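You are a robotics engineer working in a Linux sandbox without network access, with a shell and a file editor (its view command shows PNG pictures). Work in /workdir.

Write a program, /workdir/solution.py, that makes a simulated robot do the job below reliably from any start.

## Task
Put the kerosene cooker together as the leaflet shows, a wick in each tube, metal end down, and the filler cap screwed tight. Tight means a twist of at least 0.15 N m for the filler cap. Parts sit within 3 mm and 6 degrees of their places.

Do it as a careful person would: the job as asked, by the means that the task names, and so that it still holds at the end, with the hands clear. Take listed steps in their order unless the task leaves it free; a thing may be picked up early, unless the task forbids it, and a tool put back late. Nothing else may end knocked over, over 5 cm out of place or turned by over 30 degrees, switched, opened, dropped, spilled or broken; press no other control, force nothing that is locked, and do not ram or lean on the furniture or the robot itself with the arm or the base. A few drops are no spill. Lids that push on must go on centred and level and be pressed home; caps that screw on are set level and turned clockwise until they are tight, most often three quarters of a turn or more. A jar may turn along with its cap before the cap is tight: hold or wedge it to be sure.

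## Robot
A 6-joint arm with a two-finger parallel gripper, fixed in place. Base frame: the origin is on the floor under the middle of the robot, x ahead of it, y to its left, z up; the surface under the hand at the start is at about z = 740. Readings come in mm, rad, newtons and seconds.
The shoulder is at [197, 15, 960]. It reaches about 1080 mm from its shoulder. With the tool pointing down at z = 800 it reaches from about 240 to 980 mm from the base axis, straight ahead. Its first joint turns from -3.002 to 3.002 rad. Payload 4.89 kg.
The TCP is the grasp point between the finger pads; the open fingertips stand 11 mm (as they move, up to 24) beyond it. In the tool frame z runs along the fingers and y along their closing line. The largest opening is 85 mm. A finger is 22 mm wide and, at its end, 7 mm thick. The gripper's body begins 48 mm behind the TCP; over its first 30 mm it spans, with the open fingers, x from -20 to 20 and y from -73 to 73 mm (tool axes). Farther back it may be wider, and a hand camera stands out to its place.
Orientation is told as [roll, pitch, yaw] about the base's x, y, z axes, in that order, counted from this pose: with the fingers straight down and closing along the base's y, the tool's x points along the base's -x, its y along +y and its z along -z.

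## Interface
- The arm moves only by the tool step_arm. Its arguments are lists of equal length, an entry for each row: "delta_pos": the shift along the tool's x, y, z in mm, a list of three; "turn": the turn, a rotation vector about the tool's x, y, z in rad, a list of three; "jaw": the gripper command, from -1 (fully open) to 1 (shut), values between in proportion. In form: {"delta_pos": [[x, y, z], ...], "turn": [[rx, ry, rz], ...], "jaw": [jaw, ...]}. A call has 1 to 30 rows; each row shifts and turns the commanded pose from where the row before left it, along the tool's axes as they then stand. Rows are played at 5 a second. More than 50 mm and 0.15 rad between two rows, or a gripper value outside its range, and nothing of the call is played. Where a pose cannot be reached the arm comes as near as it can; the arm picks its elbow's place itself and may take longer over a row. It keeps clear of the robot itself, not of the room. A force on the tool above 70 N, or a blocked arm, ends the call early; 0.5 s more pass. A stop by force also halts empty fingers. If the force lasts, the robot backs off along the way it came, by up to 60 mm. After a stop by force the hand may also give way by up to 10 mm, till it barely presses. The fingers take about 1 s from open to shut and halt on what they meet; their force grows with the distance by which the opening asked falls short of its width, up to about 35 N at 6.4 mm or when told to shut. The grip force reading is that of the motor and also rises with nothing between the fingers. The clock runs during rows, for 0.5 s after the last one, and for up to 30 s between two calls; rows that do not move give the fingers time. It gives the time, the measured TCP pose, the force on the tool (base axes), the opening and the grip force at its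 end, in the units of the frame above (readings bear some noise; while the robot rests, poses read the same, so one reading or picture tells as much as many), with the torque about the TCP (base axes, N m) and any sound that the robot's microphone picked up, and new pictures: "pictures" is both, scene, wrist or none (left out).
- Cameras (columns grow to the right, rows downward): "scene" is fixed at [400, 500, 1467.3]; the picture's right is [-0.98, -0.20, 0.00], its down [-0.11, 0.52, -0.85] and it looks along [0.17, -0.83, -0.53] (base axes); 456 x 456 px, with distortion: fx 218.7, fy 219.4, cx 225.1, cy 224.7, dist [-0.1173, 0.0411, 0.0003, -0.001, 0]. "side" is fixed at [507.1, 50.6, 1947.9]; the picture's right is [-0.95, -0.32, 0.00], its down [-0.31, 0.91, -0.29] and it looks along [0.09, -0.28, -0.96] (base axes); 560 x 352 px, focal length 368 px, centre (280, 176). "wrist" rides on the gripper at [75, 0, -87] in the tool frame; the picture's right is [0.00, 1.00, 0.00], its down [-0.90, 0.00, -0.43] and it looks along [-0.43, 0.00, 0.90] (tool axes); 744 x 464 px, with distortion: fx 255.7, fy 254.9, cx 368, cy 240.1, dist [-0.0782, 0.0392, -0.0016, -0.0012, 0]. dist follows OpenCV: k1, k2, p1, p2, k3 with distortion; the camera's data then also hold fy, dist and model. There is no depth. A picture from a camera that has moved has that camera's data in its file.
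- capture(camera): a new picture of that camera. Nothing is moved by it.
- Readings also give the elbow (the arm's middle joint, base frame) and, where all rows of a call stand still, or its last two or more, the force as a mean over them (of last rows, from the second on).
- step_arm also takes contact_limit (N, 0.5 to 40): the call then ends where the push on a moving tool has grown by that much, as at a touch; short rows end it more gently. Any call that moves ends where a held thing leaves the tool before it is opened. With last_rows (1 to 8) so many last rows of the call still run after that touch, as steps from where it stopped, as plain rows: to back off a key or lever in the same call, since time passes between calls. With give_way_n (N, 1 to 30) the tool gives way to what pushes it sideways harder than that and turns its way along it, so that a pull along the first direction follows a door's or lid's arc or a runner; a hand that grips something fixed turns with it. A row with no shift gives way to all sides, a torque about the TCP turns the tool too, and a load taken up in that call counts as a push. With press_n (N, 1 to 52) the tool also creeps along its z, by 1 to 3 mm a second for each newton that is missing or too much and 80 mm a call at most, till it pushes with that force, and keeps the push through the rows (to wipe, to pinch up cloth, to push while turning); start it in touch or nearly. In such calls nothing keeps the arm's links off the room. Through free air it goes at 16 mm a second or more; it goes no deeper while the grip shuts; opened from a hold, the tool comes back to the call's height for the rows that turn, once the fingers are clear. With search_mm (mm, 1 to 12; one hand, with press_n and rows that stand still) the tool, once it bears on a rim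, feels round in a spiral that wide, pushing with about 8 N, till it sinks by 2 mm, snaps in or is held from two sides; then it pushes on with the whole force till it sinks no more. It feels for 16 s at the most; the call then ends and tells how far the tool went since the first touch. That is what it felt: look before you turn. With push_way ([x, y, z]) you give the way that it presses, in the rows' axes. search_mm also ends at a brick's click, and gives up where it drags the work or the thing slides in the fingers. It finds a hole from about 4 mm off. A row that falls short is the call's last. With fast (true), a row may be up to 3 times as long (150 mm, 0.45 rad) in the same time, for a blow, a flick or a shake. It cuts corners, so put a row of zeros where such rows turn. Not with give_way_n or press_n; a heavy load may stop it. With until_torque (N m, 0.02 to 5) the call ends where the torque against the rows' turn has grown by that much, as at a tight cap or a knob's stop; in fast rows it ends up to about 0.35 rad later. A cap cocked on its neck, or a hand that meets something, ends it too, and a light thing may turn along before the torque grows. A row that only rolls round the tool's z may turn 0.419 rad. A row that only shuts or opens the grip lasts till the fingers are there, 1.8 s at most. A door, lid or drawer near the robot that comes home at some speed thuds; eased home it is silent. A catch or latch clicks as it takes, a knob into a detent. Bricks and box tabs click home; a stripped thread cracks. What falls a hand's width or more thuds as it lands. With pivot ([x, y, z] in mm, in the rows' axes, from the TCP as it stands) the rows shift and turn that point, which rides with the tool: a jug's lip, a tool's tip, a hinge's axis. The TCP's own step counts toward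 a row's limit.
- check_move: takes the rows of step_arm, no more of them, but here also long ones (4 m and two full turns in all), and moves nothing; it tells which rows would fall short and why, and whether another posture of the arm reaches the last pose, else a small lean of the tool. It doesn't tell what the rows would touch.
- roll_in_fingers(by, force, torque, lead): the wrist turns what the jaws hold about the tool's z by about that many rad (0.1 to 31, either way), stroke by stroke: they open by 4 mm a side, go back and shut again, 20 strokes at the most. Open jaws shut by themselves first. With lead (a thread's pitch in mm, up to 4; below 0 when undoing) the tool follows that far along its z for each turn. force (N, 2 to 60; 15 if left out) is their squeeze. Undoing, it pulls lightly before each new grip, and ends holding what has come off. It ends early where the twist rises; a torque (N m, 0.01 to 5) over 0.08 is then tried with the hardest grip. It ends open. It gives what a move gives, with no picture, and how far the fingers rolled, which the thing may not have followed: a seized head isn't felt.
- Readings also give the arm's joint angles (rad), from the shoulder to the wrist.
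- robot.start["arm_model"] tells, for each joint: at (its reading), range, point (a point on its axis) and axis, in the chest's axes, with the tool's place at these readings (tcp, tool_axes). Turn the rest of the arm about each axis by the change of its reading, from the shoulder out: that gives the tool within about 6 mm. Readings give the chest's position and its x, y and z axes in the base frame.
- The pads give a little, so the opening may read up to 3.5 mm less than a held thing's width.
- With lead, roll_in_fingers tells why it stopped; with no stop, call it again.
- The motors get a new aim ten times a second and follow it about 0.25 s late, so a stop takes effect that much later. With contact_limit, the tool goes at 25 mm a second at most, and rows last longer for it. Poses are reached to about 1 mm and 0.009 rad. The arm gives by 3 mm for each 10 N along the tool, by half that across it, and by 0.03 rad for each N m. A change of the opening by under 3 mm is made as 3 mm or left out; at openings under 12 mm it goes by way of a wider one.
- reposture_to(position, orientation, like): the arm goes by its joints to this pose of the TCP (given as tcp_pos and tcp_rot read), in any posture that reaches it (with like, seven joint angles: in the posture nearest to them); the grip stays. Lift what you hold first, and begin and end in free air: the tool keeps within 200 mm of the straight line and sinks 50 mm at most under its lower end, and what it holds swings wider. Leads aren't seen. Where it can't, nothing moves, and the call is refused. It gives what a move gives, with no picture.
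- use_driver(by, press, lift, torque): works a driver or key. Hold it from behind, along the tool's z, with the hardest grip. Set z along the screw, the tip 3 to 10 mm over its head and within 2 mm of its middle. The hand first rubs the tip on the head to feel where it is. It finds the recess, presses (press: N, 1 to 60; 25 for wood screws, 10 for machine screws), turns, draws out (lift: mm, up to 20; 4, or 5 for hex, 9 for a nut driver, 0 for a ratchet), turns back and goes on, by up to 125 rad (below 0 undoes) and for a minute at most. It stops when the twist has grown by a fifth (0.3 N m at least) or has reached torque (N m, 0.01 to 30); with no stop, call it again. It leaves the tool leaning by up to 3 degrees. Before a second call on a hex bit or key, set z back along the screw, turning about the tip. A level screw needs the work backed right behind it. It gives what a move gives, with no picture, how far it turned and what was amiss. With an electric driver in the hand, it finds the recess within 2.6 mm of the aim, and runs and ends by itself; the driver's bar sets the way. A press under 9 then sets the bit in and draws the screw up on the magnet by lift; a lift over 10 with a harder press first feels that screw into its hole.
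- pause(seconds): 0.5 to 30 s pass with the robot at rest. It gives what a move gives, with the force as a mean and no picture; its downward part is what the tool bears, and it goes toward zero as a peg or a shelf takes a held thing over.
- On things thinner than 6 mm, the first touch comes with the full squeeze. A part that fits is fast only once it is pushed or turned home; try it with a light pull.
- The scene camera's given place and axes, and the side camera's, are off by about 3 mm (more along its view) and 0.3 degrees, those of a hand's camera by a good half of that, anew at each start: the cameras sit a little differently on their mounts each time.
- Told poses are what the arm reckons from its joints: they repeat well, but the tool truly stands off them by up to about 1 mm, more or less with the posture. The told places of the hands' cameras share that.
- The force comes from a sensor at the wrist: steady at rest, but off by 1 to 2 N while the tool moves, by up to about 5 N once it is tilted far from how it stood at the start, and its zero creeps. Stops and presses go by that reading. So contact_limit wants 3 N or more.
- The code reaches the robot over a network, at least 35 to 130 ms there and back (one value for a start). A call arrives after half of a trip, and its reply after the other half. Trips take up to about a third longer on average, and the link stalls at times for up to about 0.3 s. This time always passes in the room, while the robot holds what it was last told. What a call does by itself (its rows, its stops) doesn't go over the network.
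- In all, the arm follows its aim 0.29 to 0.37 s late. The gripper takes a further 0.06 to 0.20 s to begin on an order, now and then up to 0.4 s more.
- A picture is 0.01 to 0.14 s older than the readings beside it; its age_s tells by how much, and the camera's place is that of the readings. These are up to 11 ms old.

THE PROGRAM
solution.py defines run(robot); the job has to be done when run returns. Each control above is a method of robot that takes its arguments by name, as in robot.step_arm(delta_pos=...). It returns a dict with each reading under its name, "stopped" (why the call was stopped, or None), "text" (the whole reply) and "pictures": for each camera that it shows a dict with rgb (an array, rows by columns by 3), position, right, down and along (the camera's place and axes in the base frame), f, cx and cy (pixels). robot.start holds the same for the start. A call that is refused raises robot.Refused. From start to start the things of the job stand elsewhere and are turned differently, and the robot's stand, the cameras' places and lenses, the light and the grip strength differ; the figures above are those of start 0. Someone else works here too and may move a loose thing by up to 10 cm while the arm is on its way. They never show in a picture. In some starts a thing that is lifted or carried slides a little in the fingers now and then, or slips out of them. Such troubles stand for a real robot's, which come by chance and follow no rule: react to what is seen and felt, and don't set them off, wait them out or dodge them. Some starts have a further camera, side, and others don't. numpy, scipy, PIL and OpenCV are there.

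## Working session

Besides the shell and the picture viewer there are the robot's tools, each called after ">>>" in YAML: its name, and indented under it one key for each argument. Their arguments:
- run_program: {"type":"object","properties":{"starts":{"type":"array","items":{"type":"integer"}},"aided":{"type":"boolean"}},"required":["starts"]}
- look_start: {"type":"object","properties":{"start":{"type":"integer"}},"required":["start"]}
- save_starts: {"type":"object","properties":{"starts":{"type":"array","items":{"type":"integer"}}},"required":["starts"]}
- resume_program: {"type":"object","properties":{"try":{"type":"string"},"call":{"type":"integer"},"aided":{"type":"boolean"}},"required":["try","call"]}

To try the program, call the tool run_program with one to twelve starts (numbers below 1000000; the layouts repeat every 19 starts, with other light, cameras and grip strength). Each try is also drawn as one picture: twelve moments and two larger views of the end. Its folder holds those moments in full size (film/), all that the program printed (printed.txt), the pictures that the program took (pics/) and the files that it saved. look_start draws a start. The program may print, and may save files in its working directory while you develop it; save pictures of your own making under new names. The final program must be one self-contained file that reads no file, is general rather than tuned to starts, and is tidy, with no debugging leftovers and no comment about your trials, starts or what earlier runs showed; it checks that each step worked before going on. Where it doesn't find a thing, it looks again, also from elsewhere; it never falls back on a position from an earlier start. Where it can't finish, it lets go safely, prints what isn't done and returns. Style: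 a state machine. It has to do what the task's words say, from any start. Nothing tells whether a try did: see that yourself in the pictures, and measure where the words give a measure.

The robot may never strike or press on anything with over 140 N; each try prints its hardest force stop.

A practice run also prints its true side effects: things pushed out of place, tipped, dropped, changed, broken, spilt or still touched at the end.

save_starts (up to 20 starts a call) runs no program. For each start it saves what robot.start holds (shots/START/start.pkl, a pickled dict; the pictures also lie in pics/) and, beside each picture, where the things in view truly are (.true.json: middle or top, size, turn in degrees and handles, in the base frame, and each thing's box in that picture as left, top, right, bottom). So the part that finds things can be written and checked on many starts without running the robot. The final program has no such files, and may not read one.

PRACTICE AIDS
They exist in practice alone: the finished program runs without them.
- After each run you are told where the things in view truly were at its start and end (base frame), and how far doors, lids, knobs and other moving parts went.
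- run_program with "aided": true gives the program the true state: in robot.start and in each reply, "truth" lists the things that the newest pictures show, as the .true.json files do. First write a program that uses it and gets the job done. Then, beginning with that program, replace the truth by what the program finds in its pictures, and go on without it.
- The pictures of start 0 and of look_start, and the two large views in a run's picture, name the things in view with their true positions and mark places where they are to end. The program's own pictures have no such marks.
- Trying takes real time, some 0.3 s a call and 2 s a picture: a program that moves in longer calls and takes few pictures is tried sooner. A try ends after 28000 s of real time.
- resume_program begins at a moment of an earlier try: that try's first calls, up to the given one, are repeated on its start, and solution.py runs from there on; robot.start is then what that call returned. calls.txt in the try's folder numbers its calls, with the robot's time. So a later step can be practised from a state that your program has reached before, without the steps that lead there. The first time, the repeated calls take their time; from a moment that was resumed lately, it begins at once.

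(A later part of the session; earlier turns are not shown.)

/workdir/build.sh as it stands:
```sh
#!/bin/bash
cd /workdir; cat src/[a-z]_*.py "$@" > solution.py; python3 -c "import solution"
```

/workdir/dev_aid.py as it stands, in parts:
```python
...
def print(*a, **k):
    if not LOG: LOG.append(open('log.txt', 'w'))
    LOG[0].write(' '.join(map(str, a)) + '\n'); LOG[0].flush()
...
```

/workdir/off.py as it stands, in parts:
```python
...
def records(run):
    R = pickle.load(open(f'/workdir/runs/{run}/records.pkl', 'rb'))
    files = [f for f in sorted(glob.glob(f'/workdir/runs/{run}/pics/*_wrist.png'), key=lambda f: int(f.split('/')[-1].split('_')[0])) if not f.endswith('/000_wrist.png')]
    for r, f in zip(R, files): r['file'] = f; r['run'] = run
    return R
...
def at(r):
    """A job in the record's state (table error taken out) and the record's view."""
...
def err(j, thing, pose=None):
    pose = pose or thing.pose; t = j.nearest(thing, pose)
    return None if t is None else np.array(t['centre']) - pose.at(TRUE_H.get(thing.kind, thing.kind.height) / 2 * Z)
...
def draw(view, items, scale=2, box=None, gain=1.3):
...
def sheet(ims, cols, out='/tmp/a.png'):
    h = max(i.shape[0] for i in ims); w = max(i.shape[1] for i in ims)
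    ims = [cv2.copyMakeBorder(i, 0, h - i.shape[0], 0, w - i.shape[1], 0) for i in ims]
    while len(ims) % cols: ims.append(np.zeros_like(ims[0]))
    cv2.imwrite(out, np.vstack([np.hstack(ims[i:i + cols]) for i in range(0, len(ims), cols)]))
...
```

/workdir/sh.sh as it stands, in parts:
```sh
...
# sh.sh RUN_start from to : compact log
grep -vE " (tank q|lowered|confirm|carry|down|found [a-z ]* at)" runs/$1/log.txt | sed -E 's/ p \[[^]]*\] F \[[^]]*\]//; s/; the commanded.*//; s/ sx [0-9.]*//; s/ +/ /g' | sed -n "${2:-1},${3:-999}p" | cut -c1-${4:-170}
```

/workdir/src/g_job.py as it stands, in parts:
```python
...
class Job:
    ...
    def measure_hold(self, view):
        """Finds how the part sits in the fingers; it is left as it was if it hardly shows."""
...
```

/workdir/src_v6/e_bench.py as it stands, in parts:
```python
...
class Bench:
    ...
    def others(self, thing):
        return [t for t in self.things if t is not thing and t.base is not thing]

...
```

>>> run_program:
  starts: [149,150,151,152,153,154,155,156]
  aided: true

```text
start 149: the program ran to its end; ended at 864 s after 398 calls; force stops 0; side effects: none; picture: runs/027_start149/film.png
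truly, at the start (base frame, mm): stove tank middle [836.0, -297.0, 791.0], turned 124.0 degrees; stove wick middle [824.0, -49.0, 777.0], turned -137.0 degrees; stove wick middle [749.0, -118.0, 777.0], turned -137.0 degrees; stove wick middle [724.0, -141.0, 777.0], turned -137.0 degrees; stove wick middle [699.0, -164.0, 777.0], turned -137.0 degrees; inner burner sleeve middle [681.0, -551.0, 782.0], turned 111.0 degrees; outer burner sleeve middle [509.0, -387.0, 780.0], turned 30.0 degrees; heat shield middle [407.0, -552.0, 785.0], turned -126.0 degrees; stove leg middle [959.0, 124.0, 828.0], turned -126.0 degrees; stove leg middle [933.0, 88.0, 828.0], turned -126.0 degrees; stove leg middle [907.0, 51.0, 828.0], turned -126.0 degrees; top ring middle [1076.0, -50.0, 749.0], turned -48.0 degrees; pot grate middle [613.0, -738.0, 754.0], turned 11.0 degrees; fuel strainer middle [640.0, -407.0, 754.0], turned 47.0 degrees; filler cap middle [572.0, -256.0, 748.0], turned -170.0 degrees; wick holder middle [762.0, -107.0, 753.0], turned -137.0 degrees
truly, at the end (base frame, mm): stove tank middle [836.0, -297.0, 791.0], turned 124.0 degrees; stove wick middle [821.0, -330.0, 826.0], turned 174.0 degrees; stove wick middle [852.0, -265.0, 826.0], turned 134.0 degrees; inner burner sleeve middle [836.0, -297.0, 877.0], turned 135.0 degrees; outer burner sleeve middle [836.0, -298.0, 875.0], turned 52.0 degrees; heat shield middle [836.0, -297.0, 880.0], turned -93.0 degrees; stove leg middle [753.0, -354.0, 875.0], turned -115.0 degrees; stove leg middle [828.0, -198.0, 875.0], turned 134.0 degrees; stove leg middle [925.0, -341.0, 875.0], turned -176.0 degrees; top ring middle [836.0, -298.0, 949.0], turned 4.0 degrees; pot grate middle [836.0, -298.0,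 951.0], turned 76.0 degrees; fuel strainer middle [917.0, -242.0, 828.0], turned 73.0 degrees; filler cap middle [917.0, -242.0, 839.0], turned -152.0 degrees; wick holder middle [762.0, -107.0, 753.0], turned -137.0 degrees
The cooker is put together and its filler cap is tight.

start 150: the program ran to its end; ended at 856 s after 403 calls; force stops 0; side effects: none; picture: runs/027_start150/film.png
truly, at the start (base frame, mm): stove tank middle [622.0, -260.0, 791.0], turned -132.0 degrees; stove wick middle [700.0, 57.0, 777.0], turned -134.0 degrees; stove wick middle [677.0, 32.0, 777.0], turned -134.0 degrees; stove wick middle [653.0, 8.0, 777.0], turned -134.0 degrees; stove wick middle [629.0, -16.0, 777.0], turned -134.0 degrees; stove wick middle [605.0, -41.0, 777.0], turned -134.0 degrees; stove wick middle [582.0, -65.0, 777.0], turned -134.0 degrees; inner burner sleeve middle [511.0, -440.0, 782.0], turned -142.0 degrees; outer burner sleeve middle [377.0, -401.0, 780.0], turned 4.0 degrees; heat shield middle [294.0, -546.0, 785.0], turned -128.0 degrees; stove leg middle [784.0, 177.0, 828.0], turned -133.0 degrees; stove leg middle [753.0, 145.0, 828.0], turned -133.0 degrees; stove leg middle [723.0, 112.0, 828.0], turned -133.0 degrees; top ring middle [850.0, -59.0, 749.0], turned -124.0 degrees; pot grate middle [556.0, -637.0, 754.0], turned 152.0 degrees; fuel strainer middle [515.0, -55.0, 754.0], turned 52.0 degrees
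truly, at the end (base frame, mm): stove tank middle [621.0, -260.0, 791.0], turned -132.0 degrees; stove wick middle [586.0, -253.0, 826.0], turned 58.0 degrees; stove wick middle [611.0, -226.0, 826.0], turned 158.0 degrees; stove wick middle [597.0, -287.0, 826.0], turned 158.0 degrees; inner burner sleeve middle [621.0, -261.0, 877.0], turned -113.0 degrees; outer burner sleeve middle [622.0, -261.0, 875.0], turned 33.0 degrees; heat shield middle [622.0, -259.0, 880.0], turned -91.0 degrees; stove leg middle [526.0, -291.0, 875.0], turned -143.0 degrees; stove leg middle [642.0, -162.0, 875.0], turned 117.0 degrees; stove leg middle [695.0, -328.0, 875.0], turned -173.0 degrees; top ring middle [621.0, -262.0, 949.0], turned -133.0 degrees; pot grate middle [621.0, -262.0, 951.0], turned -177.0 degrees; fuel strainer middle [549.0, -194.0, 828.0], turned -38.0 degrees; filler cap middle [549.0, -194.0, 839.0], turned -61.0 degrees; wick holder middle [641.0, -4.0, 753.0], turned -134.0 degrees; leaflet middle [1016.0, -334.0, 873.0], turned -150.0 degrees
The cooker is put together and its filler cap is tight.

start 151: the program ran to its end; ended at 791 s after 369 calls; force stops 0; side effects: none; picture: runs/027_start151/film.png
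truly, at the start (base frame, mm): stove tank middle [771.0, -267.0, 791.0], turned -32.0 degrees; stove wick middle [847.0, 78.0, 777.0], turned -137.0 degrees; stove wick middle [822.0, 54.0, 777.0], turned -137.0 degrees; stove wick middle [797.0, 31.0, 777.0], turned -137.0 degrees; stove wick middle [722.0, -38.0, 777.0], turned -137.0 degrees; inner burner sleeve middle [564.0, -393.0, 782.0], turned 101.0 degrees; outer burner sleeve middle [486.0, -296.0, 780.0], turned -146.0 degrees; heat shield middle [378.0, -489.0, 785.0], turned 105.0 degrees; stove leg middle [942.0, 184.0, 828.0], turned -135.0 degrees; stove leg middle [910.0, 152.0, 828.0], turned -135.0 degrees; stove leg middle [878.0, 120.0, 828.0], turned -135.0 degrees; top ring middle [1033.0, -15.0, 749.0], turned 122.0 degrees; pot grate middle [665.0, -584.0, 754.0], turned -172.0 degrees; fuel strainer middle [662.0, -103.0, 754.0], turned 176.0 degrees; filler cap middle [548.0, -196.0, 748.0], turned 124.0 degrees; wick holder middle [785.0, 20.0, 753.0], turned -137.0 degrees
truly, at the end (base frame, mm): stove tank middle [771.0, -268.0, 791.0], turned -32.0 degrees; stove wick middle [741.0, -248.0, 826.0], turned 125.0 degrees; stove wick middle [740.0, -285.0, 826.0], turned 148.0 degrees; stove wick middle [770.0, -304.0, 826.0], turned -162.0 degrees; inner burner sleeve middle [772.0, -267.0, 877.0], turned 118.0 degrees; outer burner sleeve middle [772.0, -267.0, 875.0], turned -120.0 degrees; heat shield middle [771.0, -267.0, 880.0], turned 152.0 degrees; stove leg middle [671.0, -264.0, 875.0], turned -162.0 degrees; stove leg middle [825.0, -182.0, 875.0], turned 98.0 degrees; stove leg middle [819.0, -356.0, 875.0], turned 169.0 degrees; top ring middle [770.0, -267.0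, 949.0], turned 88.0 degrees; pot grate middle [771.0, -267.0, 952.0], turned -77.0 degrees; fuel strainer middle [719.0, -350.0, 828.0], turned 161.0 degrees; filler cap middle [720.0, -351.0, 839.0], turned 107.0 degrees; leaflet middle [1119.0, -318.0, 873.0], turned -136.0 degrees; wick holder middle [785.0, 20.0, 753.0], turned -137.0 degrees
The cooker is put together and its filler cap is tight.

start 152: the program ran to its end; ended at 812 s after 376 calls; force stops 0; side effects: none; picture: runs/027_start152/film.png
truly, at the start (base frame, mm): stove tank middle [735.0, -372.0, 791.0], turned -133.0 degrees; stove wick middle [800.0, -47.0, 777.0], turned -144.0 degrees; stove wick middle [772.0, -67.0, 777.0], turned -144.0 degrees; stove wick middle [745.0, -87.0, 777.0], turned -144.0 degrees; stove wick middle [717.0, -107.0, 777.0], turned -144.0 degrees; stove wick middle [690.0, -127.0, 777.0], turned -144.0 degrees; stove wick middle [662.0, -146.0, 777.0], turned -144.0 degrees; inner burner sleeve middle [578.0, -515.0, 782.0], turned -128.0 degrees; outer burner sleeve middle [466.0, -413.0, 780.0], turned -131.0 degrees; heat shield middle [322.0, -577.0, 785.0], turned -172.0 degrees; stove leg middle [908.0, 68.0, 828.0], turned -140.0 degrees; stove leg middle [874.0, 39.0, 828.0], turned -140.0 degrees; stove leg middle [840.0, 10.0, 828.0], turned -140.0 degrees; top ring middle [997.0, -140.0, 749.0], turned -58.0 degrees; pot grate middle [457.0, -762.0, 754.0], turned 16.0 degrees; fuel strainer middle [661.0, -218.0, 754.0], turned 153.0 degrees
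truly, at the end (base frame, mm): stove tank middle [735.0, -372.0, 791.0], turned -133.0 degrees; stove wick middle [700.0, -365.0, 826.0], turned 77.0 degrees; stove wick middle [724.0, -338.0, 826.0], turned 157.0 degrees; stove wick middle [711.0, -399.0, 826.0], turned 157.0 degrees; inner burner sleeve middle [736.0, -372.0, 878.0], turned -111.0 degrees; outer burner sleeve middle [734.0, -373.0, 875.0], turned -114.0 degrees; heat shield middle [735.0, -372.0, 880.0], turned -135.0 degrees; stove leg middle [639.0, -402.0, 875.0], turned -133.0 degrees; stove leg middle [757.0, -274.0, 875.0], turned 117.0 degrees; stove leg middle [808.0, -441.0, 875.0], turned -102.0 degrees; top ring middle [733.0, -373.0, 949.0], turned -133.0 degrees; pot grate middle [734.0, -372.0, 952.0], turned 92.0 degrees; fuel strainer middle [664.0, -305.0, 828.0], turned 158.0 degrees; filler cap middle [663.0, -306.0, 839.0], turned -108.0 degrees; wick holder middle [731.0, -97.0, 753.0], turned -144.0 degrees
The cooker is put together and its filler cap is tight.

start 153: the program ran to its end; ended at 771 s after 369 calls; force stops 0; side effects: none; picture: runs/027_start153/film.png
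truly, at the start (base frame, mm): stove tank middle [683.0, -399.0, 791.0], turned 136.0 degrees; stove wick middle [631.0, -106.0, 777.0], turned -135.0 degrees; stove wick middle [607.0, -130.0, 777.0], turned -135.0 degrees; stove wick middle [583.0, -154.0, 777.0], turned -135.0 degrees; stove wick middle [559.0, -178.0, 777.0], turned -135.0 degrees; stove wick middle [535.0, -202.0, 777.0], turned -135.0 degrees; stove wick middle [511.0, -226.0, 777.0], turned -135.0 degrees; inner burner sleeve middle [465.0, -500.0, 782.0], turned -110.0 degrees; outer burner sleeve middle [397.0, -411.0, 780.0], turned -134.0 degrees; heat shield middle [312.0, -556.0, 785.0], turned 68.0 degrees; stove leg middle [836.0, 74.0, 828.0], turned -139.0 degrees; stove leg middle [803.0, 44.0, 828.0], turned -139.0 degrees; stove leg middle [769.0, 14.0, 828.0], turned -139.0 degrees; top ring middle [934.0, -99.0, 749.0], turned 36.0 degrees; pot grate middle [440.0, -735.0, 754.0], turned -70.0 degrees; fuel strainer middle [284.0, -423.0, 754.0], turned 46.0 degrees
truly, at the end (base frame, mm): stove tank middle [683.0, -399.0, 791.0], turned 136.0 degrees; stove wick middle [657.0, -375.0, 826.0], turned -64.0 degrees; stove wick middle [649.0, -410.0, 826.0], turned 136.0 degrees; stove wick middle [674.0, -435.0, 826.0], turned -174.0 degrees; inner burner sleeve middle [683.0, -399.0, 877.0], turned -94.0 degrees; outer burner sleeve middle [682.0, -400.0, 875.0], turned -110.0 degrees; heat shield middle [683.0, -399.0, 880.0], turned 104.0 degrees; stove leg middle [655.0, -303.0, 875.0], turned 177.0 degrees; stove leg middle [613.0, -471.0, 875.0], turned -134.0 degrees; stove leg middle [779.0, -423.0, 875.0], turned 156.0 degrees; top ring middle [682.0, -399.0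, 949.0], turned 16.0 degrees; pot grate middle [682.0, -400.0, 951.0], turned 1.0 degrees; filler cap middle [751.0, -329.0, 839.0], turned -51.0 degrees; leaflet middle [1055.0, -435.0, 873.0], turned -149.0 degrees; wick holder middle [571.0, -166.0, 753.0], turned -135.0 degrees
The cooker is put together and its filler cap is tight.

start 154: the program ran to its end; ended at 890 s after 408 calls; force stops 0; side effects: none; picture: runs/027_start154/film.png
truly, at the start (base frame, mm): stove tank middle [777.0, -333.0, 791.0], turned -141.0 degrees; stove wick middle [831.0, -23.0, 777.0], turned -133.0 degrees; stove wick middle [808.0, -48.0, 777.0], turned -133.0 degrees; stove wick middle [785.0, -73.0, 777.0], turned -133.0 degrees; stove wick middle [761.0, -98.0, 777.0], turned -133.0 degrees; stove wick middle [738.0, -123.0, 777.0], turned -133.0 degrees; stove wick middle [715.0, -148.0, 777.0], turned -133.0 degrees; inner burner sleeve middle [721.0, -555.0, 782.0], turned 45.0 degrees; outer burner sleeve middle [496.0, -416.0, 780.0], turned 1.0 degrees; heat shield middle [340.0, -562.0, 785.0], turned -15.0 degrees; stove leg middle [979.0, 129.0, 828.0], turned -143.0 degrees; stove leg middle [943.0, 102.0, 828.0], turned -143.0 degrees; stove leg middle [907.0, 74.0, 828.0], turned -143.0 degrees; top ring middle [993.0, -111.0, 749.0], turned -136.0 degrees; pot grate middle [604.0, -661.0, 754.0], turned 127.0 degrees; fuel strainer middle [582.0, -272.0, 754.0], turned -93.0 degrees
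truly, at the end (base frame, mm): stove tank middle [777.0, -333.0, 791.0], turned -140.0 degrees; stove wick middle [743.0, -321.0, 826.0], turned 129.0 degrees; stove wick middle [771.0, -298.0, 826.0], turned 132.0 degrees; stove wick middle [750.0, -355.0, 826.0], turned 149.0 degrees; inner burner sleeve middle [776.0, -332.0, 877.0], turned 65.0 degrees; outer burner sleeve middle [776.0, -333.0, 875.0], turned 27.0 degrees; heat shield middle [777.0, -333.0, 880.0], turned 27.0 degrees; stove leg middle [678.0, -349.0, 875.0], turned -151.0 degrees; stove leg middle [812.0, -239.0, 875.0], turned 120.0 degrees; stove leg middle [840.0, -410.0, 875.0], turned -110.0 degrees; top ring middle [776.0, -334.0, 949.0], turned -140.0 degrees; pot grate middle [776.0, -334.0, 951.0], turned 175.0 degrees; fuel strainer middle [714.0, -258.0, 828.0], turned -84.0 degrees; filler cap middle [715.0, -257.0, 839.0], turned -30.0 degrees; wick holder middle [773.0, -86.0, 753.0], turned -133.0 degrees; leaflet middle [1150.0, -354.0, 873.0], turned -136.0 degrees
The cooker is put together and its filler cap is tight.

start 155: the program crashed; ended at 821 s after 381 calls; force stops 0; side effects: ks leg1 is still touched; picture: runs/027_start155/film.png
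truly, at the start (base frame, mm): stove tank middle [679.0, -218.0, 791.0], turned -137.0 degrees; stove wick middle [683.0, 41.0, 777.0], turned -144.0 degrees; stove wick middle [655.0, 21.0, 777.0], turned -144.0 degrees; stove wick middle [627.0, 1.0, 777.0], turned -144.0 degrees; stove wick middle [600.0, -18.0, 777.0], turned -144.0 degrees; stove wick middle [572.0, -38.0, 777.0], turned -144.0 degrees; stove wick middle [544.0, -58.0, 777.0], turned -144.0 degrees; inner burner sleeve middle [609.0, -421.0, 782.0], turned 33.0 degrees; outer burner sleeve middle [433.0, -298.0, 780.0], turned -139.0 degrees; heat shield middle [258.0, -437.0, 785.0], turned -135.0 degrees; stove leg middle [867.0, 216.0, 828.0], turned -147.0 degrees; stove leg middle [830.0, 191.0, 828.0], turned -147.0 degrees; stove leg middle [792.0, 166.0, 828.0], turned -147.0 degrees; top ring middle [945.0, 28.0, 749.0], turned 48.0 degrees; pot grate middle [452.0, -555.0, 754.0], turned -6.0 degrees; fuel strainer middle [551.0, -386.0, 754.0], turned 146.0 degrees
truly, at the end (base frame, mm): stove tank middle [679.0, -218.0, 791.0], turned -137.0 degrees; stove wick middle [645.0, -208.0, 826.0], turned 116.0 degrees; stove wick middle [671.0, -183.0, 826.0], turned 153.0 degrees; stove wick middle [705.0, -194.0, 826.0], turned 114.0 degrees; inner burner sleeve middle [679.0, -219.0, 877.0], turned 55.0 degrees; outer burner sleeve middle [679.0, -219.0, 875.0], turned -116.0 degrees; heat shield middle [679.0, -218.0, 880.0], turned -81.0 degrees; stove leg middle [867.0, 216.0, 828.0], turned -147.0 degrees; stove leg middle [720.0, -119.0, 1020.0], turned -136.0 degrees; stove leg middle [747.0, -291.0, 875.0], turned -177.0 degrees; top ring middle [945.0, 28.0, 749.0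], turned 48.0 degrees; pot grate middle [452.0, -555.0, 754.0], turned -6.0 degrees; filler cap middle [611.0, -147.0, 839.0], turned 85.0 degrees; wick holder middle [613.0, -9.0, 753.0], turned -144.0 degrees
Traceback (most recent call last):
  File "solution.py", line 1915, in run
    try: j.run()
         ~~~~~^^
  File "solution.py", line 1316, in run
    state = state()
  File "solution.py", line 1616, in aim
    goal = self.over_seat(kind.entry + 5) * Pose([*NUDGES[self.misses], 0])
                                                   ~~~~~~^^^^^^^^^^^^^
IndexError: list index out of range

start 156: the program ran to its end; ended at 841 s after 401 calls; force stops 0; side effects: none; picture: runs/027_start156/film.png
truly, at the start (base frame, mm): stove tank middle [782.0, -273.0, 791.0], turned -152.0 degrees; stove wick middle [865.0, 114.0, 777.0], turned -128.0 degrees; stove wick middle [844.0, 88.0, 777.0], turned -128.0 degrees; stove wick middle [823.0, 61.0, 777.0], turned -128.0 degrees; stove wick middle [802.0, 34.0, 777.0], turned -128.0 degrees; stove wick middle [781.0, 8.0, 777.0], turned -128.0 degrees; stove wick middle [759.0, -19.0, 777.0], turned -128.0 degrees; inner burner sleeve middle [553.0, -206.0, 782.0], turned -46.0 degrees; outer burner sleeve middle [485.0, -305.0, 780.0], turned -126.0 degrees; heat shield middle [425.0, -482.0, 785.0], turned 81.0 degrees; stove leg middle [1014.0, 178.0, 828.0], turned -150.0 degrees; stove leg middle [975.0, 156.0, 828.0], turned -150.0 degrees; stove leg middle [936.0, 133.0, 828.0], turned -150.0 degrees; top ring middle [1062.0, -37.0, 749.0], turned -129.0 degrees; pot grate middle [595.0, -622.0, 754.0], turned -152.0 degrees; fuel strainer middle [599.0, -137.0, 754.0],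 turned 26.0 degrees
truly, at the end (base frame, mm): stove tank middle [782.0, -273.0, 791.0], turned -152.0 degrees; stove wick middle [752.0, -254.0, 826.0], turned -73.0 degrees; stove wick middle [750.0, -290.0, 826.0], turned 148.0 degrees; stove wick middle [784.0, -237.0, 826.0], turned 148.0 degrees; inner burner sleeve middle [782.0, -273.0, 877.0], turned -39.0 degrees; outer burner sleeve middle [781.0, -274.0, 875.0], turned -98.0 degrees; heat shield middle [782.0, -274.0, 880.0], turned 118.0 degrees; stove leg middle [682.0, -270.0, 875.0], turned -172.0 degrees; stove leg middle [836.0, -188.0, 875.0], turned 118.0 degrees; stove leg middle [829.0, -362.0, 875.0], turned 167.0 degrees; top ring middle [781.0, -273.0, 949.0], turned -152.0 degrees; pot grate middle [781.0, -274.0, 952.0], turned -107.0 degrees; fuel strainer middle [736.0, -187.0, 828.0], turned -16.0 degrees; filler cap middle [736.0, -187.0, 839.0], turned -103.0 degrees; leaflet middle [1155.0, -331.0, 873.0], turned -126.0 degrees
The cooker is put together and its filler cap is tight.
```

```bash
cd /workdir; for s in 149 150 151 152 153 154 156; do echo "== $s $(grep -E '!!|! ' runs/027_start$s/log.txt | sed -E 's/ p \[.*//; s/ +/ /g; s/the //g; s/ [0-9]+\.[0-9] / /' | cut -c1-60 | tr '\n' ';')"; done; cat runs/027_start155/log.txt | sed -E 's/; the commanded.*//; s/ sx [0-9.]*//; s/ +/ /g' | awk '/choose leg/{n++} n>=2' | grep -v " tank q" | cut -c1-175 | head -64
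```

```text
== 149  261 !! top ring is hard to reach; 273 !! top ring is hard to reach;
== 150  30 !! strainer was not where it was seen;
== 151 
== 152 
== 153 
== 154  ! call 229 step_arm stopped in row 10: held thing left tool; ! sound 229 thud; 229 !! outer sleeve slipped out; ! call 389 step_arm stopped in row 4: held thing left tool;; 389 !! grate slipped out;
== 156  274 !! top ring is hard to reach;
 265 582.5 choose leg cost 8.04 lean 0.0 roll -0.15
 268 590.3 locate q 0.87 n 132 d [-0.4 -0. 0. ] r [ 0. -0.3 0. ] | true-fit [-0.8 -0.4 0. ] tilt 0 (0.3) z [750.0, 906.0]
 272 598.0 down p [830.1 191.7 882.8] F [0.1 0. 0.4] w 29.7 g 0.1 err [-0.4 0.3 0.6]
 273 599.5 shut p [830.1 191.6 882.9] F [ 0.5 -0.1 0.5] w 13.9 g 30.1
 274 600.9 carry cost 7.64 roll 1.13
 277 608.2 in hand q 0.68 n 110 d [6.5 1.6 0.1] r [ 0. -1. -0.3] | true-fit [ -1.4 -7.1 -15. ] tilt 0 (1.0) z [948.0, 1104.0]
 279 616.4 lowered p [ 707.9 -130.3 963.2] F [ 0.3 -0.3 0.8] w 13.5 g 29.8 off [ 0. 1.3 33.4]
 280 617.6 lowered p [ 708. -130.3 963.2] F [0.4 0. 1.3] w 13.5 g 30.3 off [ 0. 1.4 33.4]
 281 617.6 in hand q 0.74 n 111 d [ 0.5 -0.5 -0.1] r [0.3 0.1 0.1] | true-fit [ -0.6 -6.8 -15.4] tilt 2 (0.2) z [815.0, 971.0]
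 281 617.6 confirm p [ 708. -130.3 963.2] F [0.4 0. 1.3] w 13.5 g 30.3 off [-0. 0.9 33.4] tilt 0.18
 281 617.6 !! the leg did not go in p [ 708. -130.3 963.2] F [0.4 0. 1.3] w 13.5 g 30.3
 283 619.1 in hand q 0.75 n 111 d [ 0.2 -0.6 -0.1] r [ 0.1 0.1 -0.1] | true-fit [ -1.2 -6.8 -15.3] tilt 2 (0.3) z [823.0, 979.0]
 285 621.2 in hand q 0.78 n 110 d [ 1.4 0.5 -0.2] r [-0.1 0.7 -0.1] | true-fit [ -1.2 -5.9 -15. ] tilt 3 (0.8) z [804.0, 961.0]
 289 626.3 lowered p [ 706.1 -129.9 945.6] F [-0.3 -0.1 0.7] w 13.5 g 29.5 off [-0.1 0.1 16. ]
 290 627.6 lowered p [ 706.2 -129.9 945.5] F [ 0.1 -0.2 1.2] w 13.5 g 30.1 off [-0.1 0.3 15.9]
 291 644.9 searched p [ 711.6 -128.2 943.3] F [-4.7 1. 9.7] w 13.9 g 30.0 off [-2. 3.7 13.7] text 
 292 644.9 in hand q 0.77 n 108 d [ 1. -2.8 -0.3] r [ 1.3 0.7 -0.2] | true-fit [ -1.3 -5.8 -14. ] tilt 3 (2.2) z [797.0, 954.0]
 292 644.9 confirm p [ 711.6 -128.2 943.3] F [-4.7 1. 9.7] w 13.9 g 30.0 off [-3.5 0.4 14.1] tilt 2.21
 292 644.9 !! the leg did not go in p [ 711.6 -128.2 943.3] F [-4.7 1. 9.7] w 13.9 g 30.0
 294 646.6 in hand q 0.78 n 106 d [0.6 1.1 0.2] r [-0.4 -0.8 -0.1] | true-fit [ -1.3 -7.3 -17.3] tilt 3 (1.7) z [806.0, 964.0]
 299 651.5 in hand q 0.72 n 107 d [ 2.1 -0.5 -0.2] r [0.1 0.8 0.2] | true-fit [ -0.7 -7.2 -17.8] tilt 4 (1.1) z [802.0, 959.0]
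 303 656.6 lowered p [ 707. -131.3 943.4] F [-1.7 0.5 0.4] w 13.9 g 29.6 off [ 0.8 0.2 17.9]
 304 658.0 lowered p [ 707. -131.4 943.4] F [-1.7 0.3 1. ] w 13.9 g 29.5 off [ 0.9 -0.5 17.8]
 305 658.0 in hand q 0.68 n 117 d [ 2.7 0.9 -0.2] r [-0.5 1. -0. ] | true-fit [ -0.1 -7.6 -17. ] tilt 4 (0.8) z [797.0, 954.0]
 305 658.0 confirm p [ 707. -131.4 943.4] F [-1.7 0.3 1. ] w 13.9 g 29.5 off [-2.4 0.3 18.1] tilt 0.75
 305 658.0 !! the leg did not go in p [ 707. -131.4 943.4] F [-1.7 0.3 1. ] w 13.9 g 29.5
 307 659.6 in hand q 0.67 n 111 d [-0.1 -0.4 0.1] r [0.2 0.1 0. ] | true-fit [ -0.1 -7.8 -17.5] tilt 4 (0.8) z [810.0, 968.0]
 309 661.3 in hand q 0.72 n 109 d [-0.8 0.3 0.2] r [ 0. -0.4 -0.1] | true-fit [ -0.7 -8. -17.4] tilt 3 (0.4) z [802.0, 960.0]
 312 665.1 lowered p [ 707. -128.7 943.6] F [-1.3 -0.1 0.8] w 13.9 g 30.1 off [-3.3 1. 18. ]
 313 666.5 lowered p [ 707.1 -128.9 943.6] F [-1.5 0.1 1.1] w 13.9 g 29.4 off [-3.3 0.3 18. ]
 314 683.7 searched p [ 703.4 -125.3 940.7] F [-0.8 -1.1 8.1] w 13.9 g 29.7 off [-6.6 -0.9 15.1] text 
 315 683.7 in hand q 0.70 n 106 d [-3. 1.5 -0.2] r [-0.6 0. -0.1] | true-fit [ -0.5 -5.6 -15.4] tilt 2 (1.6) z [797.0, 954.0]
 315 683.7 confirm p [ 703.4 -125.3 940.7] F [-0.8 -1.1 8.1] w 13.9 g 29.7 off [-3.3 0.5 15.4] tilt 1.63
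 315 683.7 !! the leg did not go in p [ 703.4 -125.3 940.7] F [-0.8 -1.1 8.1] w 13.9 g 29.7
 317 685.6 in hand q 0.68 n 106 d [-0.7 0.1 0.1] r [ 0. -0.8 -0.2] | true-fit [ -1. -5.9 -15.1] tilt 2 (1.8) z [810.0, 967.0]
 321 689.6 in hand q 0.70 n 110 d [ 4.8 0.3 -0.3] r [-0.1 1.1 0.1] | true-fit [ -1.5 -6.1 -15.5] tilt 4 (1.2) z [804.0, 962.0]
 324 693.7 lowered p [ 706.8 -134.6 941.1] F [1.1 0.4 0.5] w 13.9 g 29.4 off [ 2.3 0.2 15.8]
 325 694.9 lowered p [ 707. -134.6 941.1] F [0.8 0.5 0.7] w 13.9 g 29.8 off [ 2.3 0.1 15.8]
 326 712.2 searched p [ 704.4 -129.9 939.1] F [ 0.9 -0.6 5.9] w 13.9 g 30.4 off [-2.1 -1.8 13.8] text 
 327 712.2 in hand q 0.72 n 111 d [ 0.4 1.8 -0.2] r [-0.9 0.3 0.1] | true-fit [ -0.8 -6.5 -14. ] tilt 2 (1.1) z [797.0, 954.0]
 327 712.2 confirm p [ 704.4 -129.9 939.1] F [ 0.9 -0.6 5.9] w 13.9 g 30.4 off [-3.3 -0. 14. ] tilt 1.11
 327 712.2 !! the leg did not go in p [ 704.4 -129.9 939.1] F [ 0.9 -0.6 5.9] w 13.9 g 30.4
 329 713.9 in hand q 0.66 n 106 d [ 0.6 -0.6 -0.1] r [ 0.3 0.3 -0. ] | true-fit [ -1.4 -7. -17.8] tilt 2 (1.1) z [807.0, 964.0]
 334 718.9 in hand q 0.62 n 122 d [ 2.8 -0.1 -0.2] r [-0.6 0.1 0. ] | true-fit [ -0.3 -8.6 -17.2] tilt 3 (0.7) z [802.0, 959.0]
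 338 723.7 lowered p [ 709.8 -134.8 939.4] F [-1.1 0.9 -2.5] w 13.9 g 29.6 off [ 1.1 2.1 18.2]
 339 725.0 lowered p [ 709.9 -134.8 939.4] F [-0.7 0.8 0.7] w 13.9 g 29.6 off [ 1.4 2.7 18.2]
 340 725.0 in hand q 0.59 n 119 d [ 3.9 -0.9 -0.6] r [ 0.2 1.4 -0.1] | true-fit [ -0.8 -9.4 -17.6] tilt 5 (1.0) z [797.0, 955.0]
 340 725.0 confirm p [ 709.9 -134.8 939.4] F [-0.7 0.8 0.7] w 13.9 g 29.6 off [-2.6 1.9 18.7] tilt 1.03
 340 725.0 !! the leg did not go in p [ 709.9 -134.8 939.4] F [-0.7 0.8 0.7] w 13.9 g 29.6
 342 726.7 in hand q 0.65 n 128 d [0.3 0.2 0.3] r [ 0.1 -0.7 -0.1] | true-fit [ -0.9 -10.3 -17.7] tilt 5 (0.3) z [810.0, 968.0]
 347 731.6 in hand q 0.64 n 128 d [ 2.1 2.6 -0.5] r [-1. 0.9 0.7] | true-fit [ -0.5 -10.2 -18.2] tilt 6 (1.4) z [801.0, 960.0]
 351 736.2 lowered p [ 707.8 -137.5 942.9] F [ 5.1 1.3 -3.6] w 13.9 g 29.5 off [ 0.8 -0.6 21.9]
 352 737.7 lowered p [ 707.4 -137.6 940.9] F [ 2.9 1.5 -2.6] w 13.9 g 29.8 off [ 1.4 0.5 19.8]
 353 737.7 in hand q 0.66 n 127 d [ 2.2 0.5 -0.4] r [-0.4 0.8 0.2] | true-fit [ -1.1 -9.8 -18.1] tilt 7 (1.1) z [798.0, 956.0]
 353 737.7 confirm p [ 707.4 -137.6 940.9] F [ 2.9 1.5 -2.6] w 13.9 g 29.8 off [-1.2 1.2 20.1] tilt 1.1
 353 737.7 !! the leg did not go in p [ 707.4 -137.6 940.9] F [ 2.9 1.5 -2.6] w 13.9 g 29.8
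 356 753.1 !! the hand met something p [846.7 195. 909.6] F [0.5 0.7 1.2] w 13.5 g 30.3
 362 767.6 found leads likeness [0. 0.] tilts [0. 0.]
 378 802.9 found leads likeness [0.1 0. ] tilts [0. 0.]
 378 802.9 found tank at [ 680.9 -217.7 740. ]
 378 802.9 carry cost 6.41 roll -0.96
 381 821.4 in hand q 0.49 n 122 d [ 0.3 -5.1 -0.1] r [ 2. 0.4 -1.3] | true-fit [ 9.6 4.9 -21.7] tilt 6 (2.2) z [941.0, 1099.0]
```

```bash
cd /workdir && cat > t_q.py <<'E'
from off import *
ims = []
for run, pick in (('027_start155', lambda L: L[0]), ('027_start155', lambda L: [r for r in L if r['n'] == 277][0]), ('027_start150', lambda L: L[0]), ('027_start151', lambda L: L[-1])):
    L = [r for r in records(run) if r['by'] == 'aim' and r['state']['things'][r['state']['part']][0] == 'leg']
    r = pick(L); j, v = at(r); j.measure_hold(v)
    print(r['n'], j.held.p, err(j, j.part))
    ims.append(np.vstack([draw(v, it, 2.2, (368 - 70, 150, 368 + 70, 464), 1.7) for it in ([],)]))
    ims.append(draw(v, [(j.part, j.part.pose, j.bench.others(j.part))], 2.2, (368 - 70, 150, 368 + 70, 464), 1.7)) if r['n'] == 277 or run[-1] == '1' else None
sheet(ims, 6)
E
python3 t_q.py
```

```text
255 [  1.8   1.  132.9] [-0.7 -1.1  0. ]
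277 [  5.9   1.6 133. ] [ -1.4  -7.1 -15. ]
297 [ -0.5   0.5 132.8] [-2.5 -0.4 -0.3]
318 [ 27.3  -1.5 128.4] [0.1 0.1 0.1]
```

View /tmp/a.png

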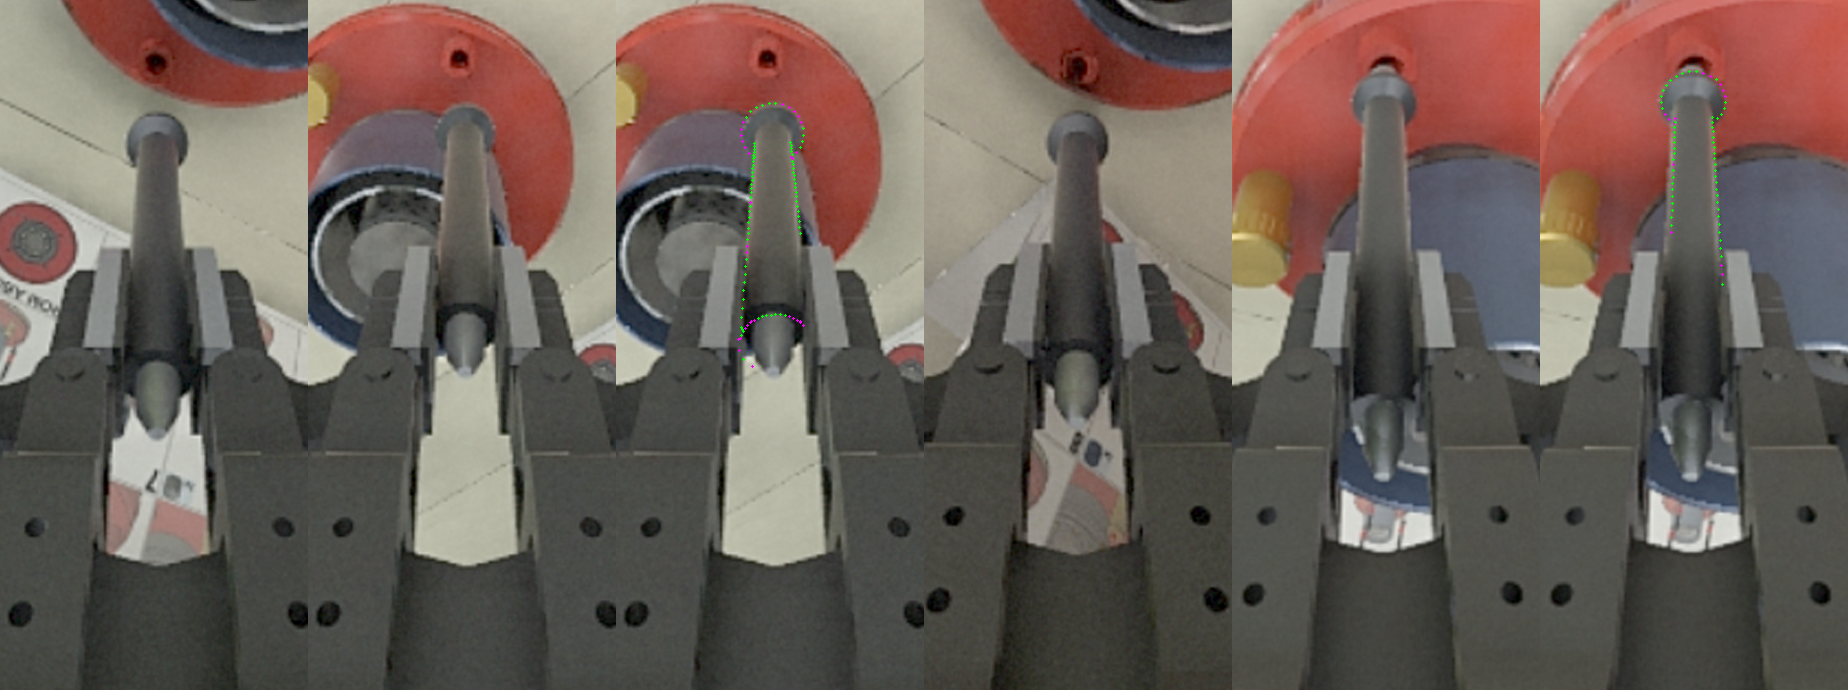

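```bash
cd /workdir && wc -l src/* && cat build.sh
```

```text
  141 src/a_geometry.py
  163 src/b_arm.py
  222 src/c_vision.py
  330 src/d_parts.py
  237 src/e_bench.py
  184 src/f_search.py
  566 src/g_job.py
 1843 total
#!/bin/bash
cd /workdir; cat src/[a-z]_*.py "$@" > solution.py; python3 -c "import solution"
```

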